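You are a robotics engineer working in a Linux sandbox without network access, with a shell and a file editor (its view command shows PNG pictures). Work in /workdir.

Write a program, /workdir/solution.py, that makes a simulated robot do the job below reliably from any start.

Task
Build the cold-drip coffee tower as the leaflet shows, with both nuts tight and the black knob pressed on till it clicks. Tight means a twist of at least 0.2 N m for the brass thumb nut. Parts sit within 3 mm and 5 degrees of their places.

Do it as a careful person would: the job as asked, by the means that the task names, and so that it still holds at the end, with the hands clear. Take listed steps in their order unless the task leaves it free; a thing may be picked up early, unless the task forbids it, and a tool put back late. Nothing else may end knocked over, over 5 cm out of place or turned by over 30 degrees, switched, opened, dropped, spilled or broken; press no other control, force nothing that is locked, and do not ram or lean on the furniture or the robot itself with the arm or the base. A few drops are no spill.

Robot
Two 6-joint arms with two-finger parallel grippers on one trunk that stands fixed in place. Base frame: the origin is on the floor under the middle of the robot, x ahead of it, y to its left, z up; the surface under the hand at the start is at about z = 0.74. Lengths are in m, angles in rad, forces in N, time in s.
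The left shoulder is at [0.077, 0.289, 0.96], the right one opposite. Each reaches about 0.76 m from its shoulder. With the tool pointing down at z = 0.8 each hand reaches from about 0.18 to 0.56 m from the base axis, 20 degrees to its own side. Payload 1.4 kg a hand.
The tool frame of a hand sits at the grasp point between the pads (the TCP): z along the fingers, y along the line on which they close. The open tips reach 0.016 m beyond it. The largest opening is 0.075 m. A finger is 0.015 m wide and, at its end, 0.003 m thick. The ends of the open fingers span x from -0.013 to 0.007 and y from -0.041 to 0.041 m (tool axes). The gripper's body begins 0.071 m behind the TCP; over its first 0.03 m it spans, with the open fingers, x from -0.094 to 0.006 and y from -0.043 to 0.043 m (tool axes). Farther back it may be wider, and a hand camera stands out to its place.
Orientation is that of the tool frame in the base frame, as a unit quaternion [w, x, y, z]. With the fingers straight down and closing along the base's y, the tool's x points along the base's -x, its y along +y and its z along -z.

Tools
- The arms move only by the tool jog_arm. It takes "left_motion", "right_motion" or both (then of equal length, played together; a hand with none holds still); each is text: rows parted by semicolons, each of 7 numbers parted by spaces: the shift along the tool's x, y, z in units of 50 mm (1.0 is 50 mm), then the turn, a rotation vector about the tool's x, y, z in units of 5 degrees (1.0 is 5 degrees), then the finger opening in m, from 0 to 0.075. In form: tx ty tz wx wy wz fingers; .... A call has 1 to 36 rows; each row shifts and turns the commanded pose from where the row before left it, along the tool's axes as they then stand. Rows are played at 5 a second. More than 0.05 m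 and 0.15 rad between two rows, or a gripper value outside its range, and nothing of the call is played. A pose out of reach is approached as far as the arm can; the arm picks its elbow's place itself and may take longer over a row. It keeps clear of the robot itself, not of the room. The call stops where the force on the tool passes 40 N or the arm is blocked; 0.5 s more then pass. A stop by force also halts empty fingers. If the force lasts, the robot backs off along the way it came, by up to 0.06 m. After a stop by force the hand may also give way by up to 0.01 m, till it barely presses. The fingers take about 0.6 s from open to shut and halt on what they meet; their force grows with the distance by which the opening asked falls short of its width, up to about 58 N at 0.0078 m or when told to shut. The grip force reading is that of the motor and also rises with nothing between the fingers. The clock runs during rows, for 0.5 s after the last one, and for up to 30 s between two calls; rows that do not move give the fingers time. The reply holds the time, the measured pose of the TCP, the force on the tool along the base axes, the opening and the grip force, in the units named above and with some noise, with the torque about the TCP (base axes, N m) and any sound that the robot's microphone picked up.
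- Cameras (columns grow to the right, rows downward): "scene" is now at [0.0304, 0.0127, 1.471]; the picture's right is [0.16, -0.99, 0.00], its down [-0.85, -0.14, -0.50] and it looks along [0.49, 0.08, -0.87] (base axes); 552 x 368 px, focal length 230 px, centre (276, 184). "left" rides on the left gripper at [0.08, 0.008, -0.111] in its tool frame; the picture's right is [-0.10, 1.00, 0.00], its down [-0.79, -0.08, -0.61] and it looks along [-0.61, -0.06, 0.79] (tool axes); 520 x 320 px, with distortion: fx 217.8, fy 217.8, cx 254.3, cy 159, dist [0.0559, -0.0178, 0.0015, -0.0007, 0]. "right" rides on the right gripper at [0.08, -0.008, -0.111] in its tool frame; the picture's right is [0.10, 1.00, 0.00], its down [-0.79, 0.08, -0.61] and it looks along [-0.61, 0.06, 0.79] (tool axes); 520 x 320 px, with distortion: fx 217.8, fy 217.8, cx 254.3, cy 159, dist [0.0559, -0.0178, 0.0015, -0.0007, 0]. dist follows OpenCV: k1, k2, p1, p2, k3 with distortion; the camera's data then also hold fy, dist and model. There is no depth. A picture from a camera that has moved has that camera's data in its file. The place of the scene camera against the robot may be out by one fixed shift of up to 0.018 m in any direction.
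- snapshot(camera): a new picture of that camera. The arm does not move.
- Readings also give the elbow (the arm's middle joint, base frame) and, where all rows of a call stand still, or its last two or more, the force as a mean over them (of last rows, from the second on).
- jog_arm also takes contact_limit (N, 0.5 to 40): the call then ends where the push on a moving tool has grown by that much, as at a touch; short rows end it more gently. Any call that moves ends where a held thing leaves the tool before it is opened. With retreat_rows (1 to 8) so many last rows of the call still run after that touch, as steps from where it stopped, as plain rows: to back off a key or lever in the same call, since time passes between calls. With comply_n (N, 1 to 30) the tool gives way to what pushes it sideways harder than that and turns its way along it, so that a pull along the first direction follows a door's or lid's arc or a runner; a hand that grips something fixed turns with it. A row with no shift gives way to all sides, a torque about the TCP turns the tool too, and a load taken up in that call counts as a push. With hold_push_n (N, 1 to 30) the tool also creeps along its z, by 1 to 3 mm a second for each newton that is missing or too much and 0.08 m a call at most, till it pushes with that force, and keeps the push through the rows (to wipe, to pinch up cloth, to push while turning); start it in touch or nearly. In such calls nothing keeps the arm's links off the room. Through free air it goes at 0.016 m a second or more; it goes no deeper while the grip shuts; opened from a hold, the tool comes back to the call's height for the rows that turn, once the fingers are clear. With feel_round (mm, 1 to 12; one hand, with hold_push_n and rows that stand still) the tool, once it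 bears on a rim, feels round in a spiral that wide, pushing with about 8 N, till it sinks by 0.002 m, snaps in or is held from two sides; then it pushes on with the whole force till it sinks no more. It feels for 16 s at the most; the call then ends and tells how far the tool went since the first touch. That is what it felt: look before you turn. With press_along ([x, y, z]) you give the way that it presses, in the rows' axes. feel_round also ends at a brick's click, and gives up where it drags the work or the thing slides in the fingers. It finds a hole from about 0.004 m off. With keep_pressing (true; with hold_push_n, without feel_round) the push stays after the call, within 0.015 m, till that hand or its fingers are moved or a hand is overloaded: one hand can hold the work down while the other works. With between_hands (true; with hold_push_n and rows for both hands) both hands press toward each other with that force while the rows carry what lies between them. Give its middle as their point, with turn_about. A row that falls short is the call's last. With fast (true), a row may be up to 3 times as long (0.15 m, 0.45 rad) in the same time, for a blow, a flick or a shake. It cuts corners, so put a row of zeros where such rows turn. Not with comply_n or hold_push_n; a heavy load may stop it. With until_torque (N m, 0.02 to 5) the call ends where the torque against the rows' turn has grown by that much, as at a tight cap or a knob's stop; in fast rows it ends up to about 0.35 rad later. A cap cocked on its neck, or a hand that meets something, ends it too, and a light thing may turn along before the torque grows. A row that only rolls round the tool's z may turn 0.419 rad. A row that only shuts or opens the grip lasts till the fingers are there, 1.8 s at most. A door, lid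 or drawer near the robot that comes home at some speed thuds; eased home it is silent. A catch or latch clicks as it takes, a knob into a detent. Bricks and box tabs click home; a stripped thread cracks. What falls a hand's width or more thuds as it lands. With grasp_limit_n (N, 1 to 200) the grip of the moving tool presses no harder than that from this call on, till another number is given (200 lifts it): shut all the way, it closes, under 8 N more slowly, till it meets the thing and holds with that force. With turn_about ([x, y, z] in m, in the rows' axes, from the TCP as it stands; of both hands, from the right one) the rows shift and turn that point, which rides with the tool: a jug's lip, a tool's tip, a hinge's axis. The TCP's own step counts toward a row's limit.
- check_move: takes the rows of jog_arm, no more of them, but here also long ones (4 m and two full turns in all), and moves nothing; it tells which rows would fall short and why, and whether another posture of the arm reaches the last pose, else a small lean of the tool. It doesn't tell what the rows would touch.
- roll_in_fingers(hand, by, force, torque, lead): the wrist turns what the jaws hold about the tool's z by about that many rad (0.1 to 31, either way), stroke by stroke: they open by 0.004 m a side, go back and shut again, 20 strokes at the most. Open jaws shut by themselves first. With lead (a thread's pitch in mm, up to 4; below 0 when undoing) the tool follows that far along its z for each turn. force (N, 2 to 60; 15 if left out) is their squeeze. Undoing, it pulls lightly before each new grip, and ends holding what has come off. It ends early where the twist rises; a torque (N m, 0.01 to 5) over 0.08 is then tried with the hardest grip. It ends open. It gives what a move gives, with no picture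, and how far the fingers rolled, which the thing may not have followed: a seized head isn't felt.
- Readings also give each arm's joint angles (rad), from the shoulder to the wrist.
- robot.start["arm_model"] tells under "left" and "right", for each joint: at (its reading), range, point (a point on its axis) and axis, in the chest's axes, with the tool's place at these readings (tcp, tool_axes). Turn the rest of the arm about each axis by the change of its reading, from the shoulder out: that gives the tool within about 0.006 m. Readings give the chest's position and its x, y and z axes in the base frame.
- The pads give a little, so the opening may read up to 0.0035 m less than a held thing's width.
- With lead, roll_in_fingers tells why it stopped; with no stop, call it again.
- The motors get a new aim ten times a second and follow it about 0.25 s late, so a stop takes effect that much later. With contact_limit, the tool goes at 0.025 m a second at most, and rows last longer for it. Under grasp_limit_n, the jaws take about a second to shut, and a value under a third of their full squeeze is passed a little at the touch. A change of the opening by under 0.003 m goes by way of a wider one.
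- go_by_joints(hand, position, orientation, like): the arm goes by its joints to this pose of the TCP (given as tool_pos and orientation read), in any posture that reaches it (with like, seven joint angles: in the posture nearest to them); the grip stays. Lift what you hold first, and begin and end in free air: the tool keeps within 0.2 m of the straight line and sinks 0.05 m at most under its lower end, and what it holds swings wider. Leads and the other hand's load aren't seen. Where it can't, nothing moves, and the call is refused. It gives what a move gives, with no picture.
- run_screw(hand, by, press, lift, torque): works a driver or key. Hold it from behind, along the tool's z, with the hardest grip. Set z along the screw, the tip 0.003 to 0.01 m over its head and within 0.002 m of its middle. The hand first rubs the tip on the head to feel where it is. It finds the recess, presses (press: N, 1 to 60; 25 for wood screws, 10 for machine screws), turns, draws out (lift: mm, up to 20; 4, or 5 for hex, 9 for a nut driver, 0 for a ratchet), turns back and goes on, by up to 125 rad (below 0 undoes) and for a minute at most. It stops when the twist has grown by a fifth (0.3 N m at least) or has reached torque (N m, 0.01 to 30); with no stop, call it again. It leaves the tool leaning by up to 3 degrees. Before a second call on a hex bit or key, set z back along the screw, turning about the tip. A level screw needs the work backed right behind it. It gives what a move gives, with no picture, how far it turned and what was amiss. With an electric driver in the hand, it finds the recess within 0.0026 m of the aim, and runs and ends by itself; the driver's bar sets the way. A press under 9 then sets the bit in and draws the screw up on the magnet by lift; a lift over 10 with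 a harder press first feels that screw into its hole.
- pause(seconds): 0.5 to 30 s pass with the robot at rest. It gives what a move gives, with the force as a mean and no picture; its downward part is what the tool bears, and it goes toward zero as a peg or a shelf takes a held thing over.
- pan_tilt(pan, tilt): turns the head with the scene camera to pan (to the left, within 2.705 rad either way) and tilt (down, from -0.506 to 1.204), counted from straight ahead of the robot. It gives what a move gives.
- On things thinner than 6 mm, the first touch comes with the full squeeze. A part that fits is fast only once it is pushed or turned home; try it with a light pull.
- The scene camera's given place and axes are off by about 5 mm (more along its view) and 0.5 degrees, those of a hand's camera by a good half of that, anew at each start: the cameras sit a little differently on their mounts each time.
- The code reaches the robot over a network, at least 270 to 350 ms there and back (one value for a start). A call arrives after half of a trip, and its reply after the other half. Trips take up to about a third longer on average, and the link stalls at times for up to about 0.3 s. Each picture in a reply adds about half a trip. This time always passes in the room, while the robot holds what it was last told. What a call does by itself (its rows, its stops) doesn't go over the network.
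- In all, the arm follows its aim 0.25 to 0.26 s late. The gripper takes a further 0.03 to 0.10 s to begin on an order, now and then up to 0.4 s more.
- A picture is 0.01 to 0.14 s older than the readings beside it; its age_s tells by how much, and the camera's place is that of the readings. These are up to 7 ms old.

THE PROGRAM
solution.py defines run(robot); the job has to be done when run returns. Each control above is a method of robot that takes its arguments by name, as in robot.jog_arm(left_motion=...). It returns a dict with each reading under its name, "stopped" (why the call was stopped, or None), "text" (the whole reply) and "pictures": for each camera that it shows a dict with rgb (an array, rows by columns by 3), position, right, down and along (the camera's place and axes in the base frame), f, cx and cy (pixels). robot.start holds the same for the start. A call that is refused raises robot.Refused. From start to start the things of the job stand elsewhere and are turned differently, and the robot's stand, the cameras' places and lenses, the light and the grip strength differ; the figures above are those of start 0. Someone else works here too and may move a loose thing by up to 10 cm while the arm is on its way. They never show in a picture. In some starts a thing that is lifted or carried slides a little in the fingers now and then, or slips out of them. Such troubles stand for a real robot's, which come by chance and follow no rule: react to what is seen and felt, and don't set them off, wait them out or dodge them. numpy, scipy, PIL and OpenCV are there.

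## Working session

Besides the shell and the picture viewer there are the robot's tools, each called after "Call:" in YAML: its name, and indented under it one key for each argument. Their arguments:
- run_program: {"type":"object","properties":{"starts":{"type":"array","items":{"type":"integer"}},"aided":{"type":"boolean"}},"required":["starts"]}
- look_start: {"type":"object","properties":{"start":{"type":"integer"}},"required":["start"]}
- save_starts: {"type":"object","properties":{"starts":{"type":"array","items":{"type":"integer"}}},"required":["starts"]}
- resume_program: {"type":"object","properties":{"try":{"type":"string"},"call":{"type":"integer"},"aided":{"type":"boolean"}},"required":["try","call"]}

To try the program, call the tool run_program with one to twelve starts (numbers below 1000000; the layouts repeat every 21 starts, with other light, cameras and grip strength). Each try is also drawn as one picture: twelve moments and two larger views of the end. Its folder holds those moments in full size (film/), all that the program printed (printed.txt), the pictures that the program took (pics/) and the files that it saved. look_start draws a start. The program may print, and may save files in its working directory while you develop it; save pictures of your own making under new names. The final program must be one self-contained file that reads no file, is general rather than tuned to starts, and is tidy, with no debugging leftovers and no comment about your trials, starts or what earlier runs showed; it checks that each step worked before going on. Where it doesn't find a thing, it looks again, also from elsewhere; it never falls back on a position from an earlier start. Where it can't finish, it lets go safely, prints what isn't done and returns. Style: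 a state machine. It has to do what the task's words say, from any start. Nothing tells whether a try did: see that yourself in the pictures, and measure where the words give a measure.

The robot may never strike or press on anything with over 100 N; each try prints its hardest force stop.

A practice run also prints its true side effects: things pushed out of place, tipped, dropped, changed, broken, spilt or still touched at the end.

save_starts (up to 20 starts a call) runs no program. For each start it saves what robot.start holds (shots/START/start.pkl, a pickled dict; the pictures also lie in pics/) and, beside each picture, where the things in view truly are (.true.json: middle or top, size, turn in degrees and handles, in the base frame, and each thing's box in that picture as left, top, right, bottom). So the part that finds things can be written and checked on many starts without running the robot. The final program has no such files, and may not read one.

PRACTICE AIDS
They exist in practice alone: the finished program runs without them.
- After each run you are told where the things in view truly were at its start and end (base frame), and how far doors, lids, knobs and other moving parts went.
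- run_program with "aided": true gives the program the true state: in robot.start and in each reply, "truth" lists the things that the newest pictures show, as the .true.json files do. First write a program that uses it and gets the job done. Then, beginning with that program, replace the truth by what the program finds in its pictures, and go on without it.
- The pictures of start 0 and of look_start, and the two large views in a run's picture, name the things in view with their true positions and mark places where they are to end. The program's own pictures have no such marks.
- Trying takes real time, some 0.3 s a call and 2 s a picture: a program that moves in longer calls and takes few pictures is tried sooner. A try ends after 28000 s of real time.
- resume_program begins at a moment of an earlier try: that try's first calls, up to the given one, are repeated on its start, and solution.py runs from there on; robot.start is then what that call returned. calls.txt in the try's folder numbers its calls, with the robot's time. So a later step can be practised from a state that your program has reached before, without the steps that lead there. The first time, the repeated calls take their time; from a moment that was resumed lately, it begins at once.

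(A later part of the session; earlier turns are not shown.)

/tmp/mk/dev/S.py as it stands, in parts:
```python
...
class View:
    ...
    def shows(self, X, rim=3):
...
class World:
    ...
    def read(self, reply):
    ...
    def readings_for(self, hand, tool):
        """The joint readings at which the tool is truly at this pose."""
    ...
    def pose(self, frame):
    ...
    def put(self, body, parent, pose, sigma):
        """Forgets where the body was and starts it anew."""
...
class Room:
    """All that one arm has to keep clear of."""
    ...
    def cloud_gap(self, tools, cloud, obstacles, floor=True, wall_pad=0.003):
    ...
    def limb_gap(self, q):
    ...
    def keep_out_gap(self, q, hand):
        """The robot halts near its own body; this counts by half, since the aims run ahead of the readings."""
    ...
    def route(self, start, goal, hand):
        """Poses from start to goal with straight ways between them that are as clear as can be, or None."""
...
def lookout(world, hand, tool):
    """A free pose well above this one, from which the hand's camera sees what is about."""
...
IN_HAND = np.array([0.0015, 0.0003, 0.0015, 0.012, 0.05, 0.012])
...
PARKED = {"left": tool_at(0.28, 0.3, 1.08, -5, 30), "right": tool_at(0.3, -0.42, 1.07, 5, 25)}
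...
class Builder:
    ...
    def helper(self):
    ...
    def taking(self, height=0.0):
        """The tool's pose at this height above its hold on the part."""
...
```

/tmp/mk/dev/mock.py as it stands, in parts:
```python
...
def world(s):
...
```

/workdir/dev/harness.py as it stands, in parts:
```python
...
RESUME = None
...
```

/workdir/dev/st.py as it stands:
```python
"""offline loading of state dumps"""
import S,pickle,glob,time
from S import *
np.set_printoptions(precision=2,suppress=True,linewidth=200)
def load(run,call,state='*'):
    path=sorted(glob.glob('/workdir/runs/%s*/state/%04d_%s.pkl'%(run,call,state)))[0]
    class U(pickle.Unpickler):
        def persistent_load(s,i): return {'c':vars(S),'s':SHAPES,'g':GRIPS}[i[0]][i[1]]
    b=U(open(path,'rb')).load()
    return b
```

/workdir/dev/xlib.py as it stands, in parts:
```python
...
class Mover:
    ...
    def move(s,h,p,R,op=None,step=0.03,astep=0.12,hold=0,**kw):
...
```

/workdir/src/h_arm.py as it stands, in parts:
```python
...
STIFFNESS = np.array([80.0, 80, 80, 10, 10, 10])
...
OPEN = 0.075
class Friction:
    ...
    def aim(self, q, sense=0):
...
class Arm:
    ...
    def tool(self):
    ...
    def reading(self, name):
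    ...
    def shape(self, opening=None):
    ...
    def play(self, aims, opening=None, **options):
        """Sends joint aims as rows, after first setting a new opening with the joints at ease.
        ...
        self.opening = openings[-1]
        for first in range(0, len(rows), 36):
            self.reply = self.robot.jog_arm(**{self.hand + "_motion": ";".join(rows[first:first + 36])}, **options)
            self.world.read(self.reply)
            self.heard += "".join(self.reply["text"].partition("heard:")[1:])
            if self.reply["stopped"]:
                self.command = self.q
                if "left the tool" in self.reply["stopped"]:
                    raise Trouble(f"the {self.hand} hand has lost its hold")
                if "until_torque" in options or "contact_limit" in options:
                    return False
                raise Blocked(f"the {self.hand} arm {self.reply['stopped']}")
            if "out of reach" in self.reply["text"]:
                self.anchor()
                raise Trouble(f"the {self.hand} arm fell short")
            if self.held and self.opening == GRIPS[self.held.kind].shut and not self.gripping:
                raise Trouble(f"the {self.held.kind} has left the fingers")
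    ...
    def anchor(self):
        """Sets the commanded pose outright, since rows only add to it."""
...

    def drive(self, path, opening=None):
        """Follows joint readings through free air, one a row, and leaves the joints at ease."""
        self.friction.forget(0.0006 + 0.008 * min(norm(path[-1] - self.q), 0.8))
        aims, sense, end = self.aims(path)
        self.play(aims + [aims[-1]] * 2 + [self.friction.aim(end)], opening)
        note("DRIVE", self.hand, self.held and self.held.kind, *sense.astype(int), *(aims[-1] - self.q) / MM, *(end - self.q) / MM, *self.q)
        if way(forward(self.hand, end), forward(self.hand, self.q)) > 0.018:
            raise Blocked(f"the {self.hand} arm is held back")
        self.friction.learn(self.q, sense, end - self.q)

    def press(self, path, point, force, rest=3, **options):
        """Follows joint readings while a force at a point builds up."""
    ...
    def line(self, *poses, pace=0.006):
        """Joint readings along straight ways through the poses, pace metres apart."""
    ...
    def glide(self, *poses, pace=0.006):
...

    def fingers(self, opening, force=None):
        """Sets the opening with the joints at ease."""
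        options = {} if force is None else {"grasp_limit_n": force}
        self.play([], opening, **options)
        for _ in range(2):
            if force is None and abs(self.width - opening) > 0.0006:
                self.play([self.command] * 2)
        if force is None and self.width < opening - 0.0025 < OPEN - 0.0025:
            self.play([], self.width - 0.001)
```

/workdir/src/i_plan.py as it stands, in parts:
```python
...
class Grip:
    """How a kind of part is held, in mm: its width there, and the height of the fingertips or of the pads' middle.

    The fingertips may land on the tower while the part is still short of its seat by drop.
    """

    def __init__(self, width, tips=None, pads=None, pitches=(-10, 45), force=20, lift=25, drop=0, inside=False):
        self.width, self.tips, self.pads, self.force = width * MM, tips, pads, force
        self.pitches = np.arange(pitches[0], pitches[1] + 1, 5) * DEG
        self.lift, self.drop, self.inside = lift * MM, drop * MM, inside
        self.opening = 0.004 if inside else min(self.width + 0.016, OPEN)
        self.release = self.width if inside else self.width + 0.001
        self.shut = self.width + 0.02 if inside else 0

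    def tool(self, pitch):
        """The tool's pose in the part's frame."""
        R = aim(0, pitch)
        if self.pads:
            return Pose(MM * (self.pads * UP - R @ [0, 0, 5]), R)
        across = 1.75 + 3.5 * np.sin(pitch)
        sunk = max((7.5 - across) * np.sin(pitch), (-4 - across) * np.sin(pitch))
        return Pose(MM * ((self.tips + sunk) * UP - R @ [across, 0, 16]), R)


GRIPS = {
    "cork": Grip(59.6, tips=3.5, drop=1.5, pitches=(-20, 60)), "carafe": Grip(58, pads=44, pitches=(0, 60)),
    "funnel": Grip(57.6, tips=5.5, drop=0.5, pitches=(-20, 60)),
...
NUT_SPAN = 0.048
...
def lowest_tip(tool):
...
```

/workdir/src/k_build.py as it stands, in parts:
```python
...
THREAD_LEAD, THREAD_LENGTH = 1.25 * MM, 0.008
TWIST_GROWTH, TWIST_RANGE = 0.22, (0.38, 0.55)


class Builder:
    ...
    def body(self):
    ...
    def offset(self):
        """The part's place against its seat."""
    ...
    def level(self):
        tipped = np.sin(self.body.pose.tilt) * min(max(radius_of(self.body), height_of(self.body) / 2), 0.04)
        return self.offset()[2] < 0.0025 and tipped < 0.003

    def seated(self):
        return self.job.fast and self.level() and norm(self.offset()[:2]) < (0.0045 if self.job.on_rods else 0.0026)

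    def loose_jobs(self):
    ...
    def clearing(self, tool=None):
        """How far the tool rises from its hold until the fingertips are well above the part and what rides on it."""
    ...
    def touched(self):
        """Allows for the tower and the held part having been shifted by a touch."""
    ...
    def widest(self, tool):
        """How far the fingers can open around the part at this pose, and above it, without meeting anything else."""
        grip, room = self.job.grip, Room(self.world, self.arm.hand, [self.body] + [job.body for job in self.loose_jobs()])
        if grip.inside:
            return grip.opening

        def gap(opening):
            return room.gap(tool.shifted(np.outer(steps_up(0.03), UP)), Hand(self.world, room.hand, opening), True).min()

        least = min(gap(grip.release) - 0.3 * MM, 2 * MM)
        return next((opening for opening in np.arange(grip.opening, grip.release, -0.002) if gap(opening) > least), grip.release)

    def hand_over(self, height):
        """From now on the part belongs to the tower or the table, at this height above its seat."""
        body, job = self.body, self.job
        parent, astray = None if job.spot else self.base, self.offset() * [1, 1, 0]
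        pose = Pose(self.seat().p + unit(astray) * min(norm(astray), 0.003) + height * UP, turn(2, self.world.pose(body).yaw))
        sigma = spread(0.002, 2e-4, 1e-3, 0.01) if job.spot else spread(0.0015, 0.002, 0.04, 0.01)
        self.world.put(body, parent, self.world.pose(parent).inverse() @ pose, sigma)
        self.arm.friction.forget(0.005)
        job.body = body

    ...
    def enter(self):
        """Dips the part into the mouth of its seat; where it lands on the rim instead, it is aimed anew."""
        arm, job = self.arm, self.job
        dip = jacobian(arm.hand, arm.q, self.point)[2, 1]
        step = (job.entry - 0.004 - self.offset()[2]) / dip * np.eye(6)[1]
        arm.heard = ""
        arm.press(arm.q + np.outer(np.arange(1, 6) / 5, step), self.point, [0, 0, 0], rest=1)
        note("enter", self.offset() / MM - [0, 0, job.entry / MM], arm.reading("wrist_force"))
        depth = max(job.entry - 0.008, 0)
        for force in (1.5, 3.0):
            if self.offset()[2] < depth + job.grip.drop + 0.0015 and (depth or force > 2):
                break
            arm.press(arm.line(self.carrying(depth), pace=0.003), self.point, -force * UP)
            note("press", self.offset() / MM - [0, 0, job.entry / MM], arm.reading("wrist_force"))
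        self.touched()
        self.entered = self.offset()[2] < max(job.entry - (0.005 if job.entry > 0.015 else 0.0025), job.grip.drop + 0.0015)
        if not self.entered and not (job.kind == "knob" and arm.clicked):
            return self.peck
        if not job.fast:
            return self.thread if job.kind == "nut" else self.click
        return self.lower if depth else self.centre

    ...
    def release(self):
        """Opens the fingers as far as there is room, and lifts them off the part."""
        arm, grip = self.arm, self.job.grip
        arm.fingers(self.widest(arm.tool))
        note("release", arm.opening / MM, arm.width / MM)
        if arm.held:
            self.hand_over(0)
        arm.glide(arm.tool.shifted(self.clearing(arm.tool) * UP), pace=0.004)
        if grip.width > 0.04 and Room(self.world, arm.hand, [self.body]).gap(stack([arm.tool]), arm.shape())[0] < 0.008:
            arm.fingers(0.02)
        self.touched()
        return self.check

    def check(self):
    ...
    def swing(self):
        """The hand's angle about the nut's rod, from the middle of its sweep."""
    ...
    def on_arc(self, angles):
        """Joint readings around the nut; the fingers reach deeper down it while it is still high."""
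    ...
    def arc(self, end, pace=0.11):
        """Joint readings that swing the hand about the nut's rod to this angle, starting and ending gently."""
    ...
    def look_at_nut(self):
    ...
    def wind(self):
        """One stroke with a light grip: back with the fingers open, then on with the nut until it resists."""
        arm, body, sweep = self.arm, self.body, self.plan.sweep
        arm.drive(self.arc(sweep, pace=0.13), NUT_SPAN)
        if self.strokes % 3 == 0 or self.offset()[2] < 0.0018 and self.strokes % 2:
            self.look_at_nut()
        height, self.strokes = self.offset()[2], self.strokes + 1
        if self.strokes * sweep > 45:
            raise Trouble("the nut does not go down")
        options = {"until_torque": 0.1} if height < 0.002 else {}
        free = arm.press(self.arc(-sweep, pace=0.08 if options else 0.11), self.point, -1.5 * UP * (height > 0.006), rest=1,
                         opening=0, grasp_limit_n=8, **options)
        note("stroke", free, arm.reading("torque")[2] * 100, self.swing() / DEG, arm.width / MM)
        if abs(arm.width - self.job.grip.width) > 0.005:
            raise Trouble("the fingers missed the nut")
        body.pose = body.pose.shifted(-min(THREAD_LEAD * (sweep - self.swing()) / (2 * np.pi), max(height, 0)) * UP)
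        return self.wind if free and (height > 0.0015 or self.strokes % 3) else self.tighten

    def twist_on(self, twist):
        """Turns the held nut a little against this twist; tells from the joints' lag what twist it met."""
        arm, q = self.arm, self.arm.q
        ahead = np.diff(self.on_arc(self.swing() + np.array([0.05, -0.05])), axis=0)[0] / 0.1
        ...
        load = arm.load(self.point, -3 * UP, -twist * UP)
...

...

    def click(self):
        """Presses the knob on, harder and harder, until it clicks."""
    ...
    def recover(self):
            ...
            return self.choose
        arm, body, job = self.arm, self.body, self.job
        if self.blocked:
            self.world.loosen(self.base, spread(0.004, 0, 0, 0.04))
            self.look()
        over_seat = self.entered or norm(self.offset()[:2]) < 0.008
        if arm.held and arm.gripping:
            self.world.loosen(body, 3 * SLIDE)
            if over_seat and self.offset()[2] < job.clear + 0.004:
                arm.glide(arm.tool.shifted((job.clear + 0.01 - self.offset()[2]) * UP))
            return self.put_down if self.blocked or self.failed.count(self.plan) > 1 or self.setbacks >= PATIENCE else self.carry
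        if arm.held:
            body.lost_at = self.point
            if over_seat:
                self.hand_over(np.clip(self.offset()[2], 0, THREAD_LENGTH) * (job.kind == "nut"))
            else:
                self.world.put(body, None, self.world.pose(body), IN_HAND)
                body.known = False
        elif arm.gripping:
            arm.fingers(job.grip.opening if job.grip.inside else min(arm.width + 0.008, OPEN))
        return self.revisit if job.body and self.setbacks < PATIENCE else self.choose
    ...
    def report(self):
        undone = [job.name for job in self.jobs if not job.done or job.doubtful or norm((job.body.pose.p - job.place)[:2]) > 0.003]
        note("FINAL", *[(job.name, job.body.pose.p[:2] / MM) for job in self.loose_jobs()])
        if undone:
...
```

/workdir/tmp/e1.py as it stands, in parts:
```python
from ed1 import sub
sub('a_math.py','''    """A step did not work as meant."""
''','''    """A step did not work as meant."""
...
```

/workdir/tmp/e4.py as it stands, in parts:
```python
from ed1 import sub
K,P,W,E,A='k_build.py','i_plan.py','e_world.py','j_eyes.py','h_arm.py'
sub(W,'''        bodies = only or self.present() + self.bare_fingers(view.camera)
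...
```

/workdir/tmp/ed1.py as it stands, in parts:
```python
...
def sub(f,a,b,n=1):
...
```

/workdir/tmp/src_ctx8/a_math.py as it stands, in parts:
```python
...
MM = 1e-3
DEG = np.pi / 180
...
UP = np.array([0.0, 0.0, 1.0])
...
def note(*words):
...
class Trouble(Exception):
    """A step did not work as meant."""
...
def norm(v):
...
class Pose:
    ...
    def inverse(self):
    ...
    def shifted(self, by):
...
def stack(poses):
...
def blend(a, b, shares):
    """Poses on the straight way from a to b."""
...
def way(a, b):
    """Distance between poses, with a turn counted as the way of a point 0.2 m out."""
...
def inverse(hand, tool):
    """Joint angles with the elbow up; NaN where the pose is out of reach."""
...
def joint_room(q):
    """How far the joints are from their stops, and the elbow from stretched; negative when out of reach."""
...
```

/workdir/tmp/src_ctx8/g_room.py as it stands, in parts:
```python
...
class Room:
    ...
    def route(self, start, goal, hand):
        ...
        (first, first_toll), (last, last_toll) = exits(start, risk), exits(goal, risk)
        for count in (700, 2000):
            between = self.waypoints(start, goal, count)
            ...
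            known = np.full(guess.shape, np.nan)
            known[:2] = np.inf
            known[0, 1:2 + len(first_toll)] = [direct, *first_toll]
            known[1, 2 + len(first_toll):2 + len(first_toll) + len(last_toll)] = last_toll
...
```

```bash
cd /workdir; cat tmp/ed1.py | head -12; cp -r src tmp/src_ctx9; cat > tmp/ed10.py <<'E'
from ed1 import sub
A,H,I,K='a_math.py','h_arm.py','i_plan.py','k_build.py'
sub(H,'raise Trouble(f"the {self.hand} hand has lost its hold")','raise Slipped(f"the {self.hand} hand has lost its hold")')
sub(H,'''    def drive(self, path, opening=None):
        """Follows joint readings through free air, one a row, and leaves the joints at ease."""''','''    def drive(self, path, opening=None, leeway=0.018):
        """Follows joint readings through free air, one a row, and leaves the joints at ease."""''')
sub(H,'self.q)) > 0.018:','self.q)) > leeway:')
sub(I,'''    The fingertips may land on the tower while the part is still short of its seat by drop.
''','''    The fingertips may land on the tower while the part is still short of its seat by drop, or more if they hold it low.
''')
sub(I,'"cork": Grip(59.6, tips=3.5, drop=1.5,','"cork": Grip(59.4, tips=4.7, drop=0.3,')
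sub(K,'''TWIST_GROWTH, TWIST_RANGE = 0.22, (0.38, 0.55)
''','''TIGHT, ENOUGH = 0.32, 0.23
HEMMED = 0.055
''')
sub(K,'return self.offset()[2] < 0.0025 and tipped < 0.003','return -0.005 < self.offset()[2] < 0.0025 and tipped < 0.003')
sub(K,'''        return self.job.fast and self.level() and norm(self.offset()[:2]) < (0.0045 if self.job.on_rods else 0.0026)
''','''        """A part without play is kept in its place by what it sits in, so its height tells the most."""
        return self.job.fast and self.level() and norm(self.offset()[:2]) < (0.0026 if self.job.play else 0.0045)

    def landing(self):
        """Below what height above its seat the held part, or the fingertips, must have come down on the right thing."""
        grip = self.job.grip
        if not self.job.entry:
            return 0.004
        low = grip.tips * MM - lowest_tip(self.body.pose.inverse()) if grip.drop else 0
        return grip.drop + np.clip(low, 0, 0.002) + 0.0015
''')
sub(K,'''        least = min(gap(grip.release) - 0.3 * MM, 2 * MM)
''','''        least = 1.2 * MM if grip.width > HEMMED else min(gap(grip.release) - 0.3 * MM, 2 * MM)
''')
sub(K,'''    def hand_over(self, height):''','''    def lift_off(self):
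        """Raises the fingers off the part; where their roots stick between the rods, they are narrowed a little."""
        arm = self.arm
        goal = arm.tool.shifted(self.clearing(arm.tool) * UP)
        for _ in range(4 * (arm.width > HEMMED)):
            try:
                return arm.drive(arm.line(goal, pace=0.004), leeway=0.009)
            except Blocked:
                note("STUCK", arm.opening / MM, arm.width / MM, (goal.p - arm.tool.p) / MM)
                arm.narrow()
        arm.glide(goal, pace=0.004)

    def hand_over(self, height):''')
sub(H,'''    def fingers(self, opening, force=None):''','''    def narrow(self):
        """Has the fingers close a little during the next move."""
        self.opening = min(self.opening, self.width) - 0.0008

    def fingers(self, opening, force=None):''')
sub(H,'''        if force is None and self.width < opening - 0.0025 < OPEN - 0.0025:
            self.play([], self.width - 0.001)
''','''        if force is None and self.width < opening - 0.0015:
            self.narrow()
''')
sub(K,'''self.offset()[2] < depth + job.grip.drop + 0.0015 and''','''self.offset()[2] < depth + job.grip.drop + 0.0015 and''')
sub(K,'''(0.005 if job.entry > 0.015 else 0.0025), job.grip.drop + 0.0015)''','''(0.005 if job.entry > 0.015 else 0.0025), self.landing())''')
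sub(K,'''        arm, grip = self.arm, self.job.grip
        arm.fingers(self.widest(arm.tool))
        note("release", arm.opening / MM, arm.width / MM)
        if arm.held:
            self.hand_over(0)
        arm.glide(arm.tool.shifted(self.clearing(arm.tool) * UP), pace=0.004)
        if grip.width > 0.04 and Room(self.world, arm.hand, [self.body]).gap(stack([arm.tool]), arm.shape())[0] < 0.008:
            arm.fingers(0.02)
        self.touched()
        return self.check
''','''        arm, body, job = self.arm, self.body, self.job
        hold = arm.tool.inverse() @ self.world.pose(body)
        arm.fingers(self.widest(arm.tool))
        note("release", arm.opening / MM, arm.width / MM)
        if arm.held:
            self.hand_over(0)
        self.touched()
        self.lift_off()
        if job.grip.width > 0.04 and Room(self.world, arm.hand, [body]).gap(stack([arm.tool]), arm.shape())[0] < 0.008:
            arm.fingers(0.02)
            if arm.width > job.grip.width - 0.005:
                self.world.put(body, arm.hand, hold, IN_HAND)
                job.body = None
                arm.fingers(job.grip.shut, job.grip.force)
                raise Trouble(f"the {job.name} has come up with the fingers")
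        return self.check
''')
sub(K,'''        arm.drive(self.arc(sweep, pace=0.13), NUT_SPAN)
''','''        arm.drive(self.arc(sweep, pace=0.13), NUT_SPAN)
        arm.anchor()
''')
sub(K,'''        options = {"until_torque": 0.1} if height < 0.002 else {}
        free = arm.press(self.arc(-sweep, pace=0.08 if options else 0.11), self.point, -1.5 * UP * (height > 0.006), rest=1,
                         opening=0, grasp_limit_n=8, **options)
''','''        near = height < 0.002
        options = {"grasp_limit_n": 16, "until_torque": 0.1} if near else {"grasp_limit_n": 8}
        push = 1.5 * (height > 0.006) + 0.7 * near
        try:
            free = arm.press(self.arc(-sweep, pace=0.08 if near else 0.11), self.point, -push * UP, rest=1, opening=0, **options)
        except Slipped:
            note("slipped")
            return self.tighten
''')
sub(K,'''return self.wind if free and (height > 0.0015 or self.strokes % 3) else self.tighten''','''return self.wind if free and (height > 0.001 or self.strokes % 3) else self.tighten''')
s=open('../src/'+K).read(); a=s.index('    def twist_on(self'); b=s.index('    def click(self')
s=s[:a]+'''    def twist_on(self, angle, load):
        """Turns the hand a little about the rod against a load; tells the wrist's twist and what load the joints' lag shows."""
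        arm, q = self.arm, self.arm.q
        ahead = np.diff(self.on_arc(self.swing() + np.array([0.05, -0.05])), axis=0)[0] / 0.1
        push = arm.load(self.point, -3 * UP * arm.gripping, -load * UP)
        arm.play([arm.friction.aim(q + angle * ahead, np.sign(ahead) * (abs(ahead) > 0.1)) + push] * 2)
        note("TW", load, self.swing() / DEG, arm.reading("torque") * 100, arm.reading("wrist_force"), ahead * 10, (arm.q - q) / MM, arm.width / MM)
        return arm.reading("torque")[2], np.clip(load + STIFFNESS * (q + angle * ahead - arm.q) @ ahead, 0, 0.65)

    def tighten(self):
        """Turns the nut on with a firm grip until the wrist's twist is well over what it reads with open fingers."""
        arm, job, span = self.arm, self.job, min(0.5, self.plan.sweep)
        arm.fingers(NUT_SPAN)
        arm.anchor()
        arm.drive(self.arc(span + 0.1))
        self.look_at_nut()
        tare = np.clip(np.mean([self.twist_on(0.025, 0)[0] for _ in range(4)][1:]), 0.05, 0.25)
        arm.fingers(0, 45)
        met, twist, load, strained = [(tare, 0.1)] * 2, 0, 0.1, 0
        while not job.fast and len(met) < 60 and self.swing() > -span:
            if abs(arm.width - job.grip.width) > 0.005:
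                raise Trouble("the fingers missed the nut")
            before = self.swing()
            met.append(self.twist_on(0.035 if twist < 0.12 else 0.02, load))
            twist, load = np.mean(met[-3:], 0) - [tare, 0]
            strained += (before - self.swing()) * (twist > ENOUGH)
            job.fast = twist > TIGHT or twist > ENOUGH and strained > 0.25
        note("TARE", tare)
        if job.fast:
            print(f"{job.name}: tightened with {twist:.2f} N m")
        arm.fingers(NUT_SPAN)
        self.look_at_nut()
        return self.release if job.fast else self.wind

'''+s[b:]
open('../src/'+K,'w').write(s)
sub(K,'''        elif arm.gripping:
            arm.fingers(job.grip.opening''','''        elif self.blocked and arm.width > HEMMED and arm.opening > HEMMED:
            arm.narrow()
        elif arm.gripping:
            arm.fingers(job.grip.opening''')
sub(K,'''        undone = [job.name for job in self.jobs if not job.done or job.doubtful or norm((job.body.pose.p - job.place)[:2]) > 0.003]
''','''        undone = [job.name for job in self.jobs if not job.done or job.doubtful or job.play and norm(job.body.pose.p[:2]) > 0.003]
''')
E
grep -n -A8 "class Trouble" src/a_math.py; grep -B2 -A3 "no clear route" runs/031_start46/log.txt; ls runs/031_start46/state | awk -F_ '$1>=370 && $1<=420' | tr '\n' ' '
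```

```text
import re
def sub(f,a,b,n=1):
    p='/workdir/src/'+f;s=open(p).read();assert s.count(a)>=1,(f,a);assert n==0 or s.count(a)==n,(f,a,s.count(a));open(p,'w').write(s.replace(a,b))
31:class Trouble(Exception):
32-    """A step did not work as meant."""
33-
34-
35-class Blocked(Trouble):
36-    """An arm met something in its way."""
37-
38-
39-# ---------------------------------------------------------------- frames
370 847 CHECK upper pillar 1 0.70 [0.  0.3 0.6] 0.31 0.72
370 847 PLAN upper pillar 2 left 55 0.36 1.32 -42 5 0
372 860 SETBACK approach no clear route for the left arm 
374 864 PLAN upper pillar 2 right 70 0.47 1.88 -30 5 0
384 884 approach 0.88
385 888 grasp miss [-0.4  0.6 -1.8]
--
410 939 CHECK upper pillar 2 0.83 [ 0.1 -0.7  0. ] 0.41 0.71
410 939 PLAN upper shelf left 30 0.30 0.51 -78 -72 0
412 953 SETBACK approach no clear route for the left arm 
414 956 PLAN upper shelf right 40 0.19 0.53 66 72 0
424 977 amiss base 0.50
424 977 find base 0.21 0.21 0.17 [400.9   2.6 740. ] 0.00
0370_choose.pkl 0371_approach.pkl 0372_recover.pkl 0374_choose.pkl 0375_approach.pkl 0384_grasp.pkl 0388_carry.pkl 0393_align.pkl 0402_enter.pkl 0404_lower.pkl 0406_centre.pkl 0406_release.pkl 0408_check.pkl 0410_choose.pkl 0411_approach.pkl 0412_recover.pkl 0414_choose.pkl 0415_approach.pkl 
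```

```bash
cd /workdir/tmp; python3 - <<'E'
from ed1 import sub
sub('a_math.py','''    """An arm met something in its way."""
''','''    """An arm met something in its way."""


class Slipped(Trouble):
    """What the fingers held has left them."""
''')
E
python3 ed10.py; cd ../dev; cat build.py; python3 build.py harness.py x.py; cat > /tmp/q5.py <<'E'
import sys,glob; sys.path.insert(0,'/workdir/dev')
from st import *
np.set_printoptions(precision=2)
for c in (371,411):
    b=load('031_start46',c,'approach'); w=b.world; arm=b.arm
    goal=lookout(w,arm.hand,b.taking(b.clearing()+0.004)); room=Room(w,arm.hand); hand=arm.shape()
    print(c,'start',arm.tool.p,arm.q,'room',joint_room(arm.q),'goal',goal.p,'gaps',room.gap(stack([arm.tool,goal]),hand)/MM, 'helper',b.helper.tool.p)
    t=time.time(); print(room.route(arm.tool,goal,hand) is not None, time.time()-t)
    for nm,f in (('limb',lambda t:room.limb_gap(w.readings_for(arm.hand,t))),('keepout',lambda t:room.keep_out_gap(w.readings_for(arm.hand,t),hand)),('back',lambda t:room.cloud_gap(t,hand.back,room.obstacles))):
        print('  ',nm,f(stack([arm.tool,goal]))/MM)
E
python3 /tmp/q5.py
```

```text
import glob,sys
def source(upto='z'):
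    return ''.join(open(f).read() for f in sorted(glob.glob('/workdir/src/[a-z]_*.py')) if f.split('/')[-1][0]<=upto)
def lib(upto='z'):
    open('/workdir/dev/S.py','w').write(source(upto))
if __name__=='__main__':
    lib()
    if len(sys.argv)>1:
        open('/workdir/solution.py','w').write(source()+''.join(open(f).read() for f in sys.argv[1:] if f!='-'))
371 start [0.45 0.16 1.01] [ 0.08  0.55  1.15  1.47  0.59 -1.59] room 0.061306266280596544 goal [ 0.57 -0.13  0.96] gaps [25.73 30.  ] helper [ 0.3  -0.42  1.07]
False 1.3910198211669922
   limb [ 97.16 108.38]
   keepout [30. 30.]
   back [30. 30.]
411 start [0.18 0.27 1.1 ] [-0.03 -0.82  1.88  1.44  1.26 -0.32] room 0.09679510824200555 goal [0.55 0.04 0.87] gaps [30.   28.33] helper [ 0.3  -0.42  1.07]
False 1.0427393913269043
   limb [93.74 84.08]
   keepout [30. 30.]
   back [30.   28.33]
```

```bash
cd /workdir; grep -n "def joint_room" -B12 -A12 src/a_math.py; cat > /tmp/q5.py <<'E'
import sys,glob; sys.path.insert(0,'/workdir/dev')
from st import *
np.set_printoptions(precision=2)
for c in (371,411):
    b=load('031_start46',c,'approach'); w=b.world; arm=b.arm
    goal=lookout(w,arm.hand,b.taking(b.clearing()+0.004)); room=Room(w,arm.hand); hand=arm.shape()
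    print(c,'goal q',w.readings_for(arm.hand,goal),joint_room(w.readings_for(arm.hand,goal)))
    P=blend(arm.tool,goal,np.linspace(0,1,15)); print(room.gap(P,hand)/MM); print(joint_room(w.readings_for(arm.hand,P)))
    for e in (arm.tool,goal):
        print('up',room.gap(e.shifted(np.outer(np.arange(0,.2,.02),UP)),hand)/MM)
    for seed in range(5):
        w.rng=np.random.default_rng(seed); print(room.route(arm.tool,goal,hand) is not None,end=' ')
    print()
    from S import PARKED
    print('via park',room.route(arm.tool,PARKED[arm.hand],hand) is not None,room.route(PARKED[arm.hand],goal,hand) is not None)
E
python3 /tmp/q5.py
```

```text
182-    yaw = np.arctan2(w[..., 1], w[..., 0])
183-    M = turn(2, -yaw) @ tool.R @ FLANGE.T
184-    swing, dip = np.arcsin(np.clip(M[..., 1, 0], -1, 1)), np.arctan2(-M[..., 2, 0], M[..., 0, 0])
185-    roll = np.arctan2(-M[..., 1, 2], M[..., 1, 1])
186-    r, z = np.hypot(w[..., 0], w[..., 1]) - 0.02 - WRIST * np.cos(dip), w[..., 2] + WRIST * np.sin(dip)
187-    span = np.hypot(r, z)
188-    cosine = (UPPER_ARM ** 2 + span ** 2 - FOREARM ** 2) / (2 * UPPER_ARM * span)
189-    lean = np.arctan2(r, z) - np.arccos(np.where(abs(cosine) <= 1, cosine, np.nan))
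190-    fore = np.arctan2(UPPER_ARM * np.cos(lean) - z, r - UPPER_ARM * np.sin(lean)) + FOREARM_BEND
191-    return np.stack([-s * yaw, lean, fore - lean + np.pi / 2, dip - fore, np.pi / 2 + s * swing, -s * roll], -1)
192-
193-
194:def joint_room(q):
195-    """How far the joints are from their stops, and the elbow from stretched; negative when out of reach."""
196-    room = np.minimum(q - Q_LOW, Q_HIGH - q).min(-1)
197-    room = np.minimum(room, q[..., 2] - FOREARM_BEND - 0.25)
198-    return np.where(np.isnan(room), -1.0, room)
199-
200-
201-def jacobian(hand, q, point):
202-    """Shift of a point that rides with the tool, and the tool's turn, for each joint."""
203-    _, points, axes = chain(hand, q)
204-    return np.vstack([np.cross(axes, point - points).T, axes.T])
205-
206-
371 goal q [0.69 1.06 0.56 0.56 1.5  0.01] 0.06940592998870354
[25.73 29.1  30.   30.   12.47  6.2   9.08  5.18 18.16 28.95 13.91 -6.59 -1.41 18.88 30.  ]
[0.06 0.26 0.46 0.62 0.68 0.74 0.81 0.89 0.87 0.81 0.74 0.64 0.52 0.35 0.07]
up [   25.73 -1000.   -1000.   -1000.   -1000.   -1000.   -1000.   -1000.   -1000.   -1000.  ]
up [   30. -1000. -1000. -1000. -1000. -1000. -1000. -1000. -1000. -1000.]
False False False False False 
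via park True True
411 goal q [ 0.41  1.09  0.6   1.13  1.12 -0.86] 0.10625131856645453
[30.   30.   30.   30.   30.   30.   30.   29.11  4.47 -1.    5.33 -2.85 -2.5   8.55 28.33]
[0.1  0.24 0.36 0.48 0.58 0.67 0.75 0.81 0.84 0.85 0.84 0.8  0.72 0.54 0.11]
up [   30. -1000. -1000. -1000. -1000. -1000. -1000. -1000. -1000. -1000.]
up [   28.33 -1000.   -1000.   -1000.   -1000.   -1000.   -1000.   -1000.   -1000.   -1000.  ]
False False False False False 
via park True True
```

```bash
cd /workdir/tmp; python3 - <<'E'
from ed1 import sub
sub('g_room.py','''        for count in (700, 2000):''','''        for count, by_exits in ((700, True), (1200, False), (2000, True)):''')
sub('g_room.py','''            known[:2] = np.inf
''','''            known[:2] = np.inf if by_exits else np.nan
''')
E
cd ../dev; python3 build.py; python3 /tmp/q5.py | grep -v "^\[\|^up"; cat > x.py <<'E'
import os
def PREPARE(b):
    if RESUME is None: return None
E
: > x.py; cat lay.py | head -30
```

```text
371 goal q [0.69 1.06 0.56 0.56 1.5  0.01] 0.06940592998870354
True True True True True 
via park True True
411 goal q [ 0.41  1.09  0.6   1.13  1.12 -0.86] 0.10625131856645453
True True True True True 
via park True True

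BASES = {0: (0.447, 0.053), 1: (0.366, 0.067), 2: (0.382, 0.078), 3: (0.439, 0.087), 4: (0.446, 0.099), 5: (0.433, 0.097), 6: (0.479, 0.146), 7: (0.435, 0.132), 8: (0.44, 0.178), 9: (0.426, 0.095), 10: (0.409, 0.093), 11: (0.365, 0.087), 12: (0.452, 0.099), 13: (0.485, 0.14), 14: (0.45, 0.08), 15: (0.447, 0.131), 16: (0.437, 0.148), 17: (0.445, 0.205), 18: (0.475, 0.111), 19: (0.485, 0.14)}
def layout(b):
    c = [t['centre'] for t in b.robot.start['truth'] if t['name'] == 'tower base'][0]
    return min(BASES, key=lambda s: np.hypot(BASES[s][0] - c[0], BASES[s][1] - c[1]))
FRAME = ['lower pillar 1', 'lower pillar 2', 'lower shelf', 'upper pillar 1', 'upper pillar 2', 'upper shelf']
TOP = ['upper collar', 'water flask', 'needle', 'wooden lid', 'knob']
def only(b, names): b.jobs = [j for j in b.jobs if j.name in names]
```

```bash
cd /workdir; ls; ls dev tmp | head -100; wc -l src/*
```

```text
dev
pics
runs
shots
solution.py
src
start0
tmp
dev:
S.py
an1.py
an2.py
an3.py
an4.py
an5.py
an6.py
an7.py
an8.py
ba.py
ba2.py
bod1.pkl
build.py
cams0.pkl
cams1.pkl
col.py
crop.py
data.py
e1.py
e2.py
e3.py
e4.py
e5.py
fing.py
fr.py
geo.py
harness.py
kin.py
lay.py
leaf.py
lg.py
mk.sh
mock.py
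ov0.py
plot.py
poses.pkl
rodcrop.py
rp.py
shapes0.py
show.py
shp.py
shp2.py
st.py
t1.py
t10.py
t11.py
t12.py
t13.py
t14.py
t15.py
t16.py
t17.py
t18.py
t19.py
t2.py
t20.py
t21.py
t22.py
t23.py
t24.py
t25.py
t26.py
t27.py
t3.py
t30.py
t31.py
t32.py
t33.py
t34.py
t35.py
t36.py
t37.py
t4.py
t5.py
t6.py
t7.py
t8.py
t9.py
tm.py
top.py
tri.py
viz.py
why.py
wr.py
x.py
xhead.py
xlib.py

tmp:
a.png
b.png
c.png
e1.py
e2.py
e3.py
e4.py
ed1.py
ed10.py
kin0.py
   213 src/a_math.py
   198 src/b_shapes.py
   100 src/c_parts.py
   118 src/d_view.py
   370 src/e_world.py
   254 src/f_find.py
   212 src/g_room.py
   214 src/h_arm.py
   355 src/i_plan.py
    93 src/j_eyes.py
   698 src/k_build.py
  2825 total
```

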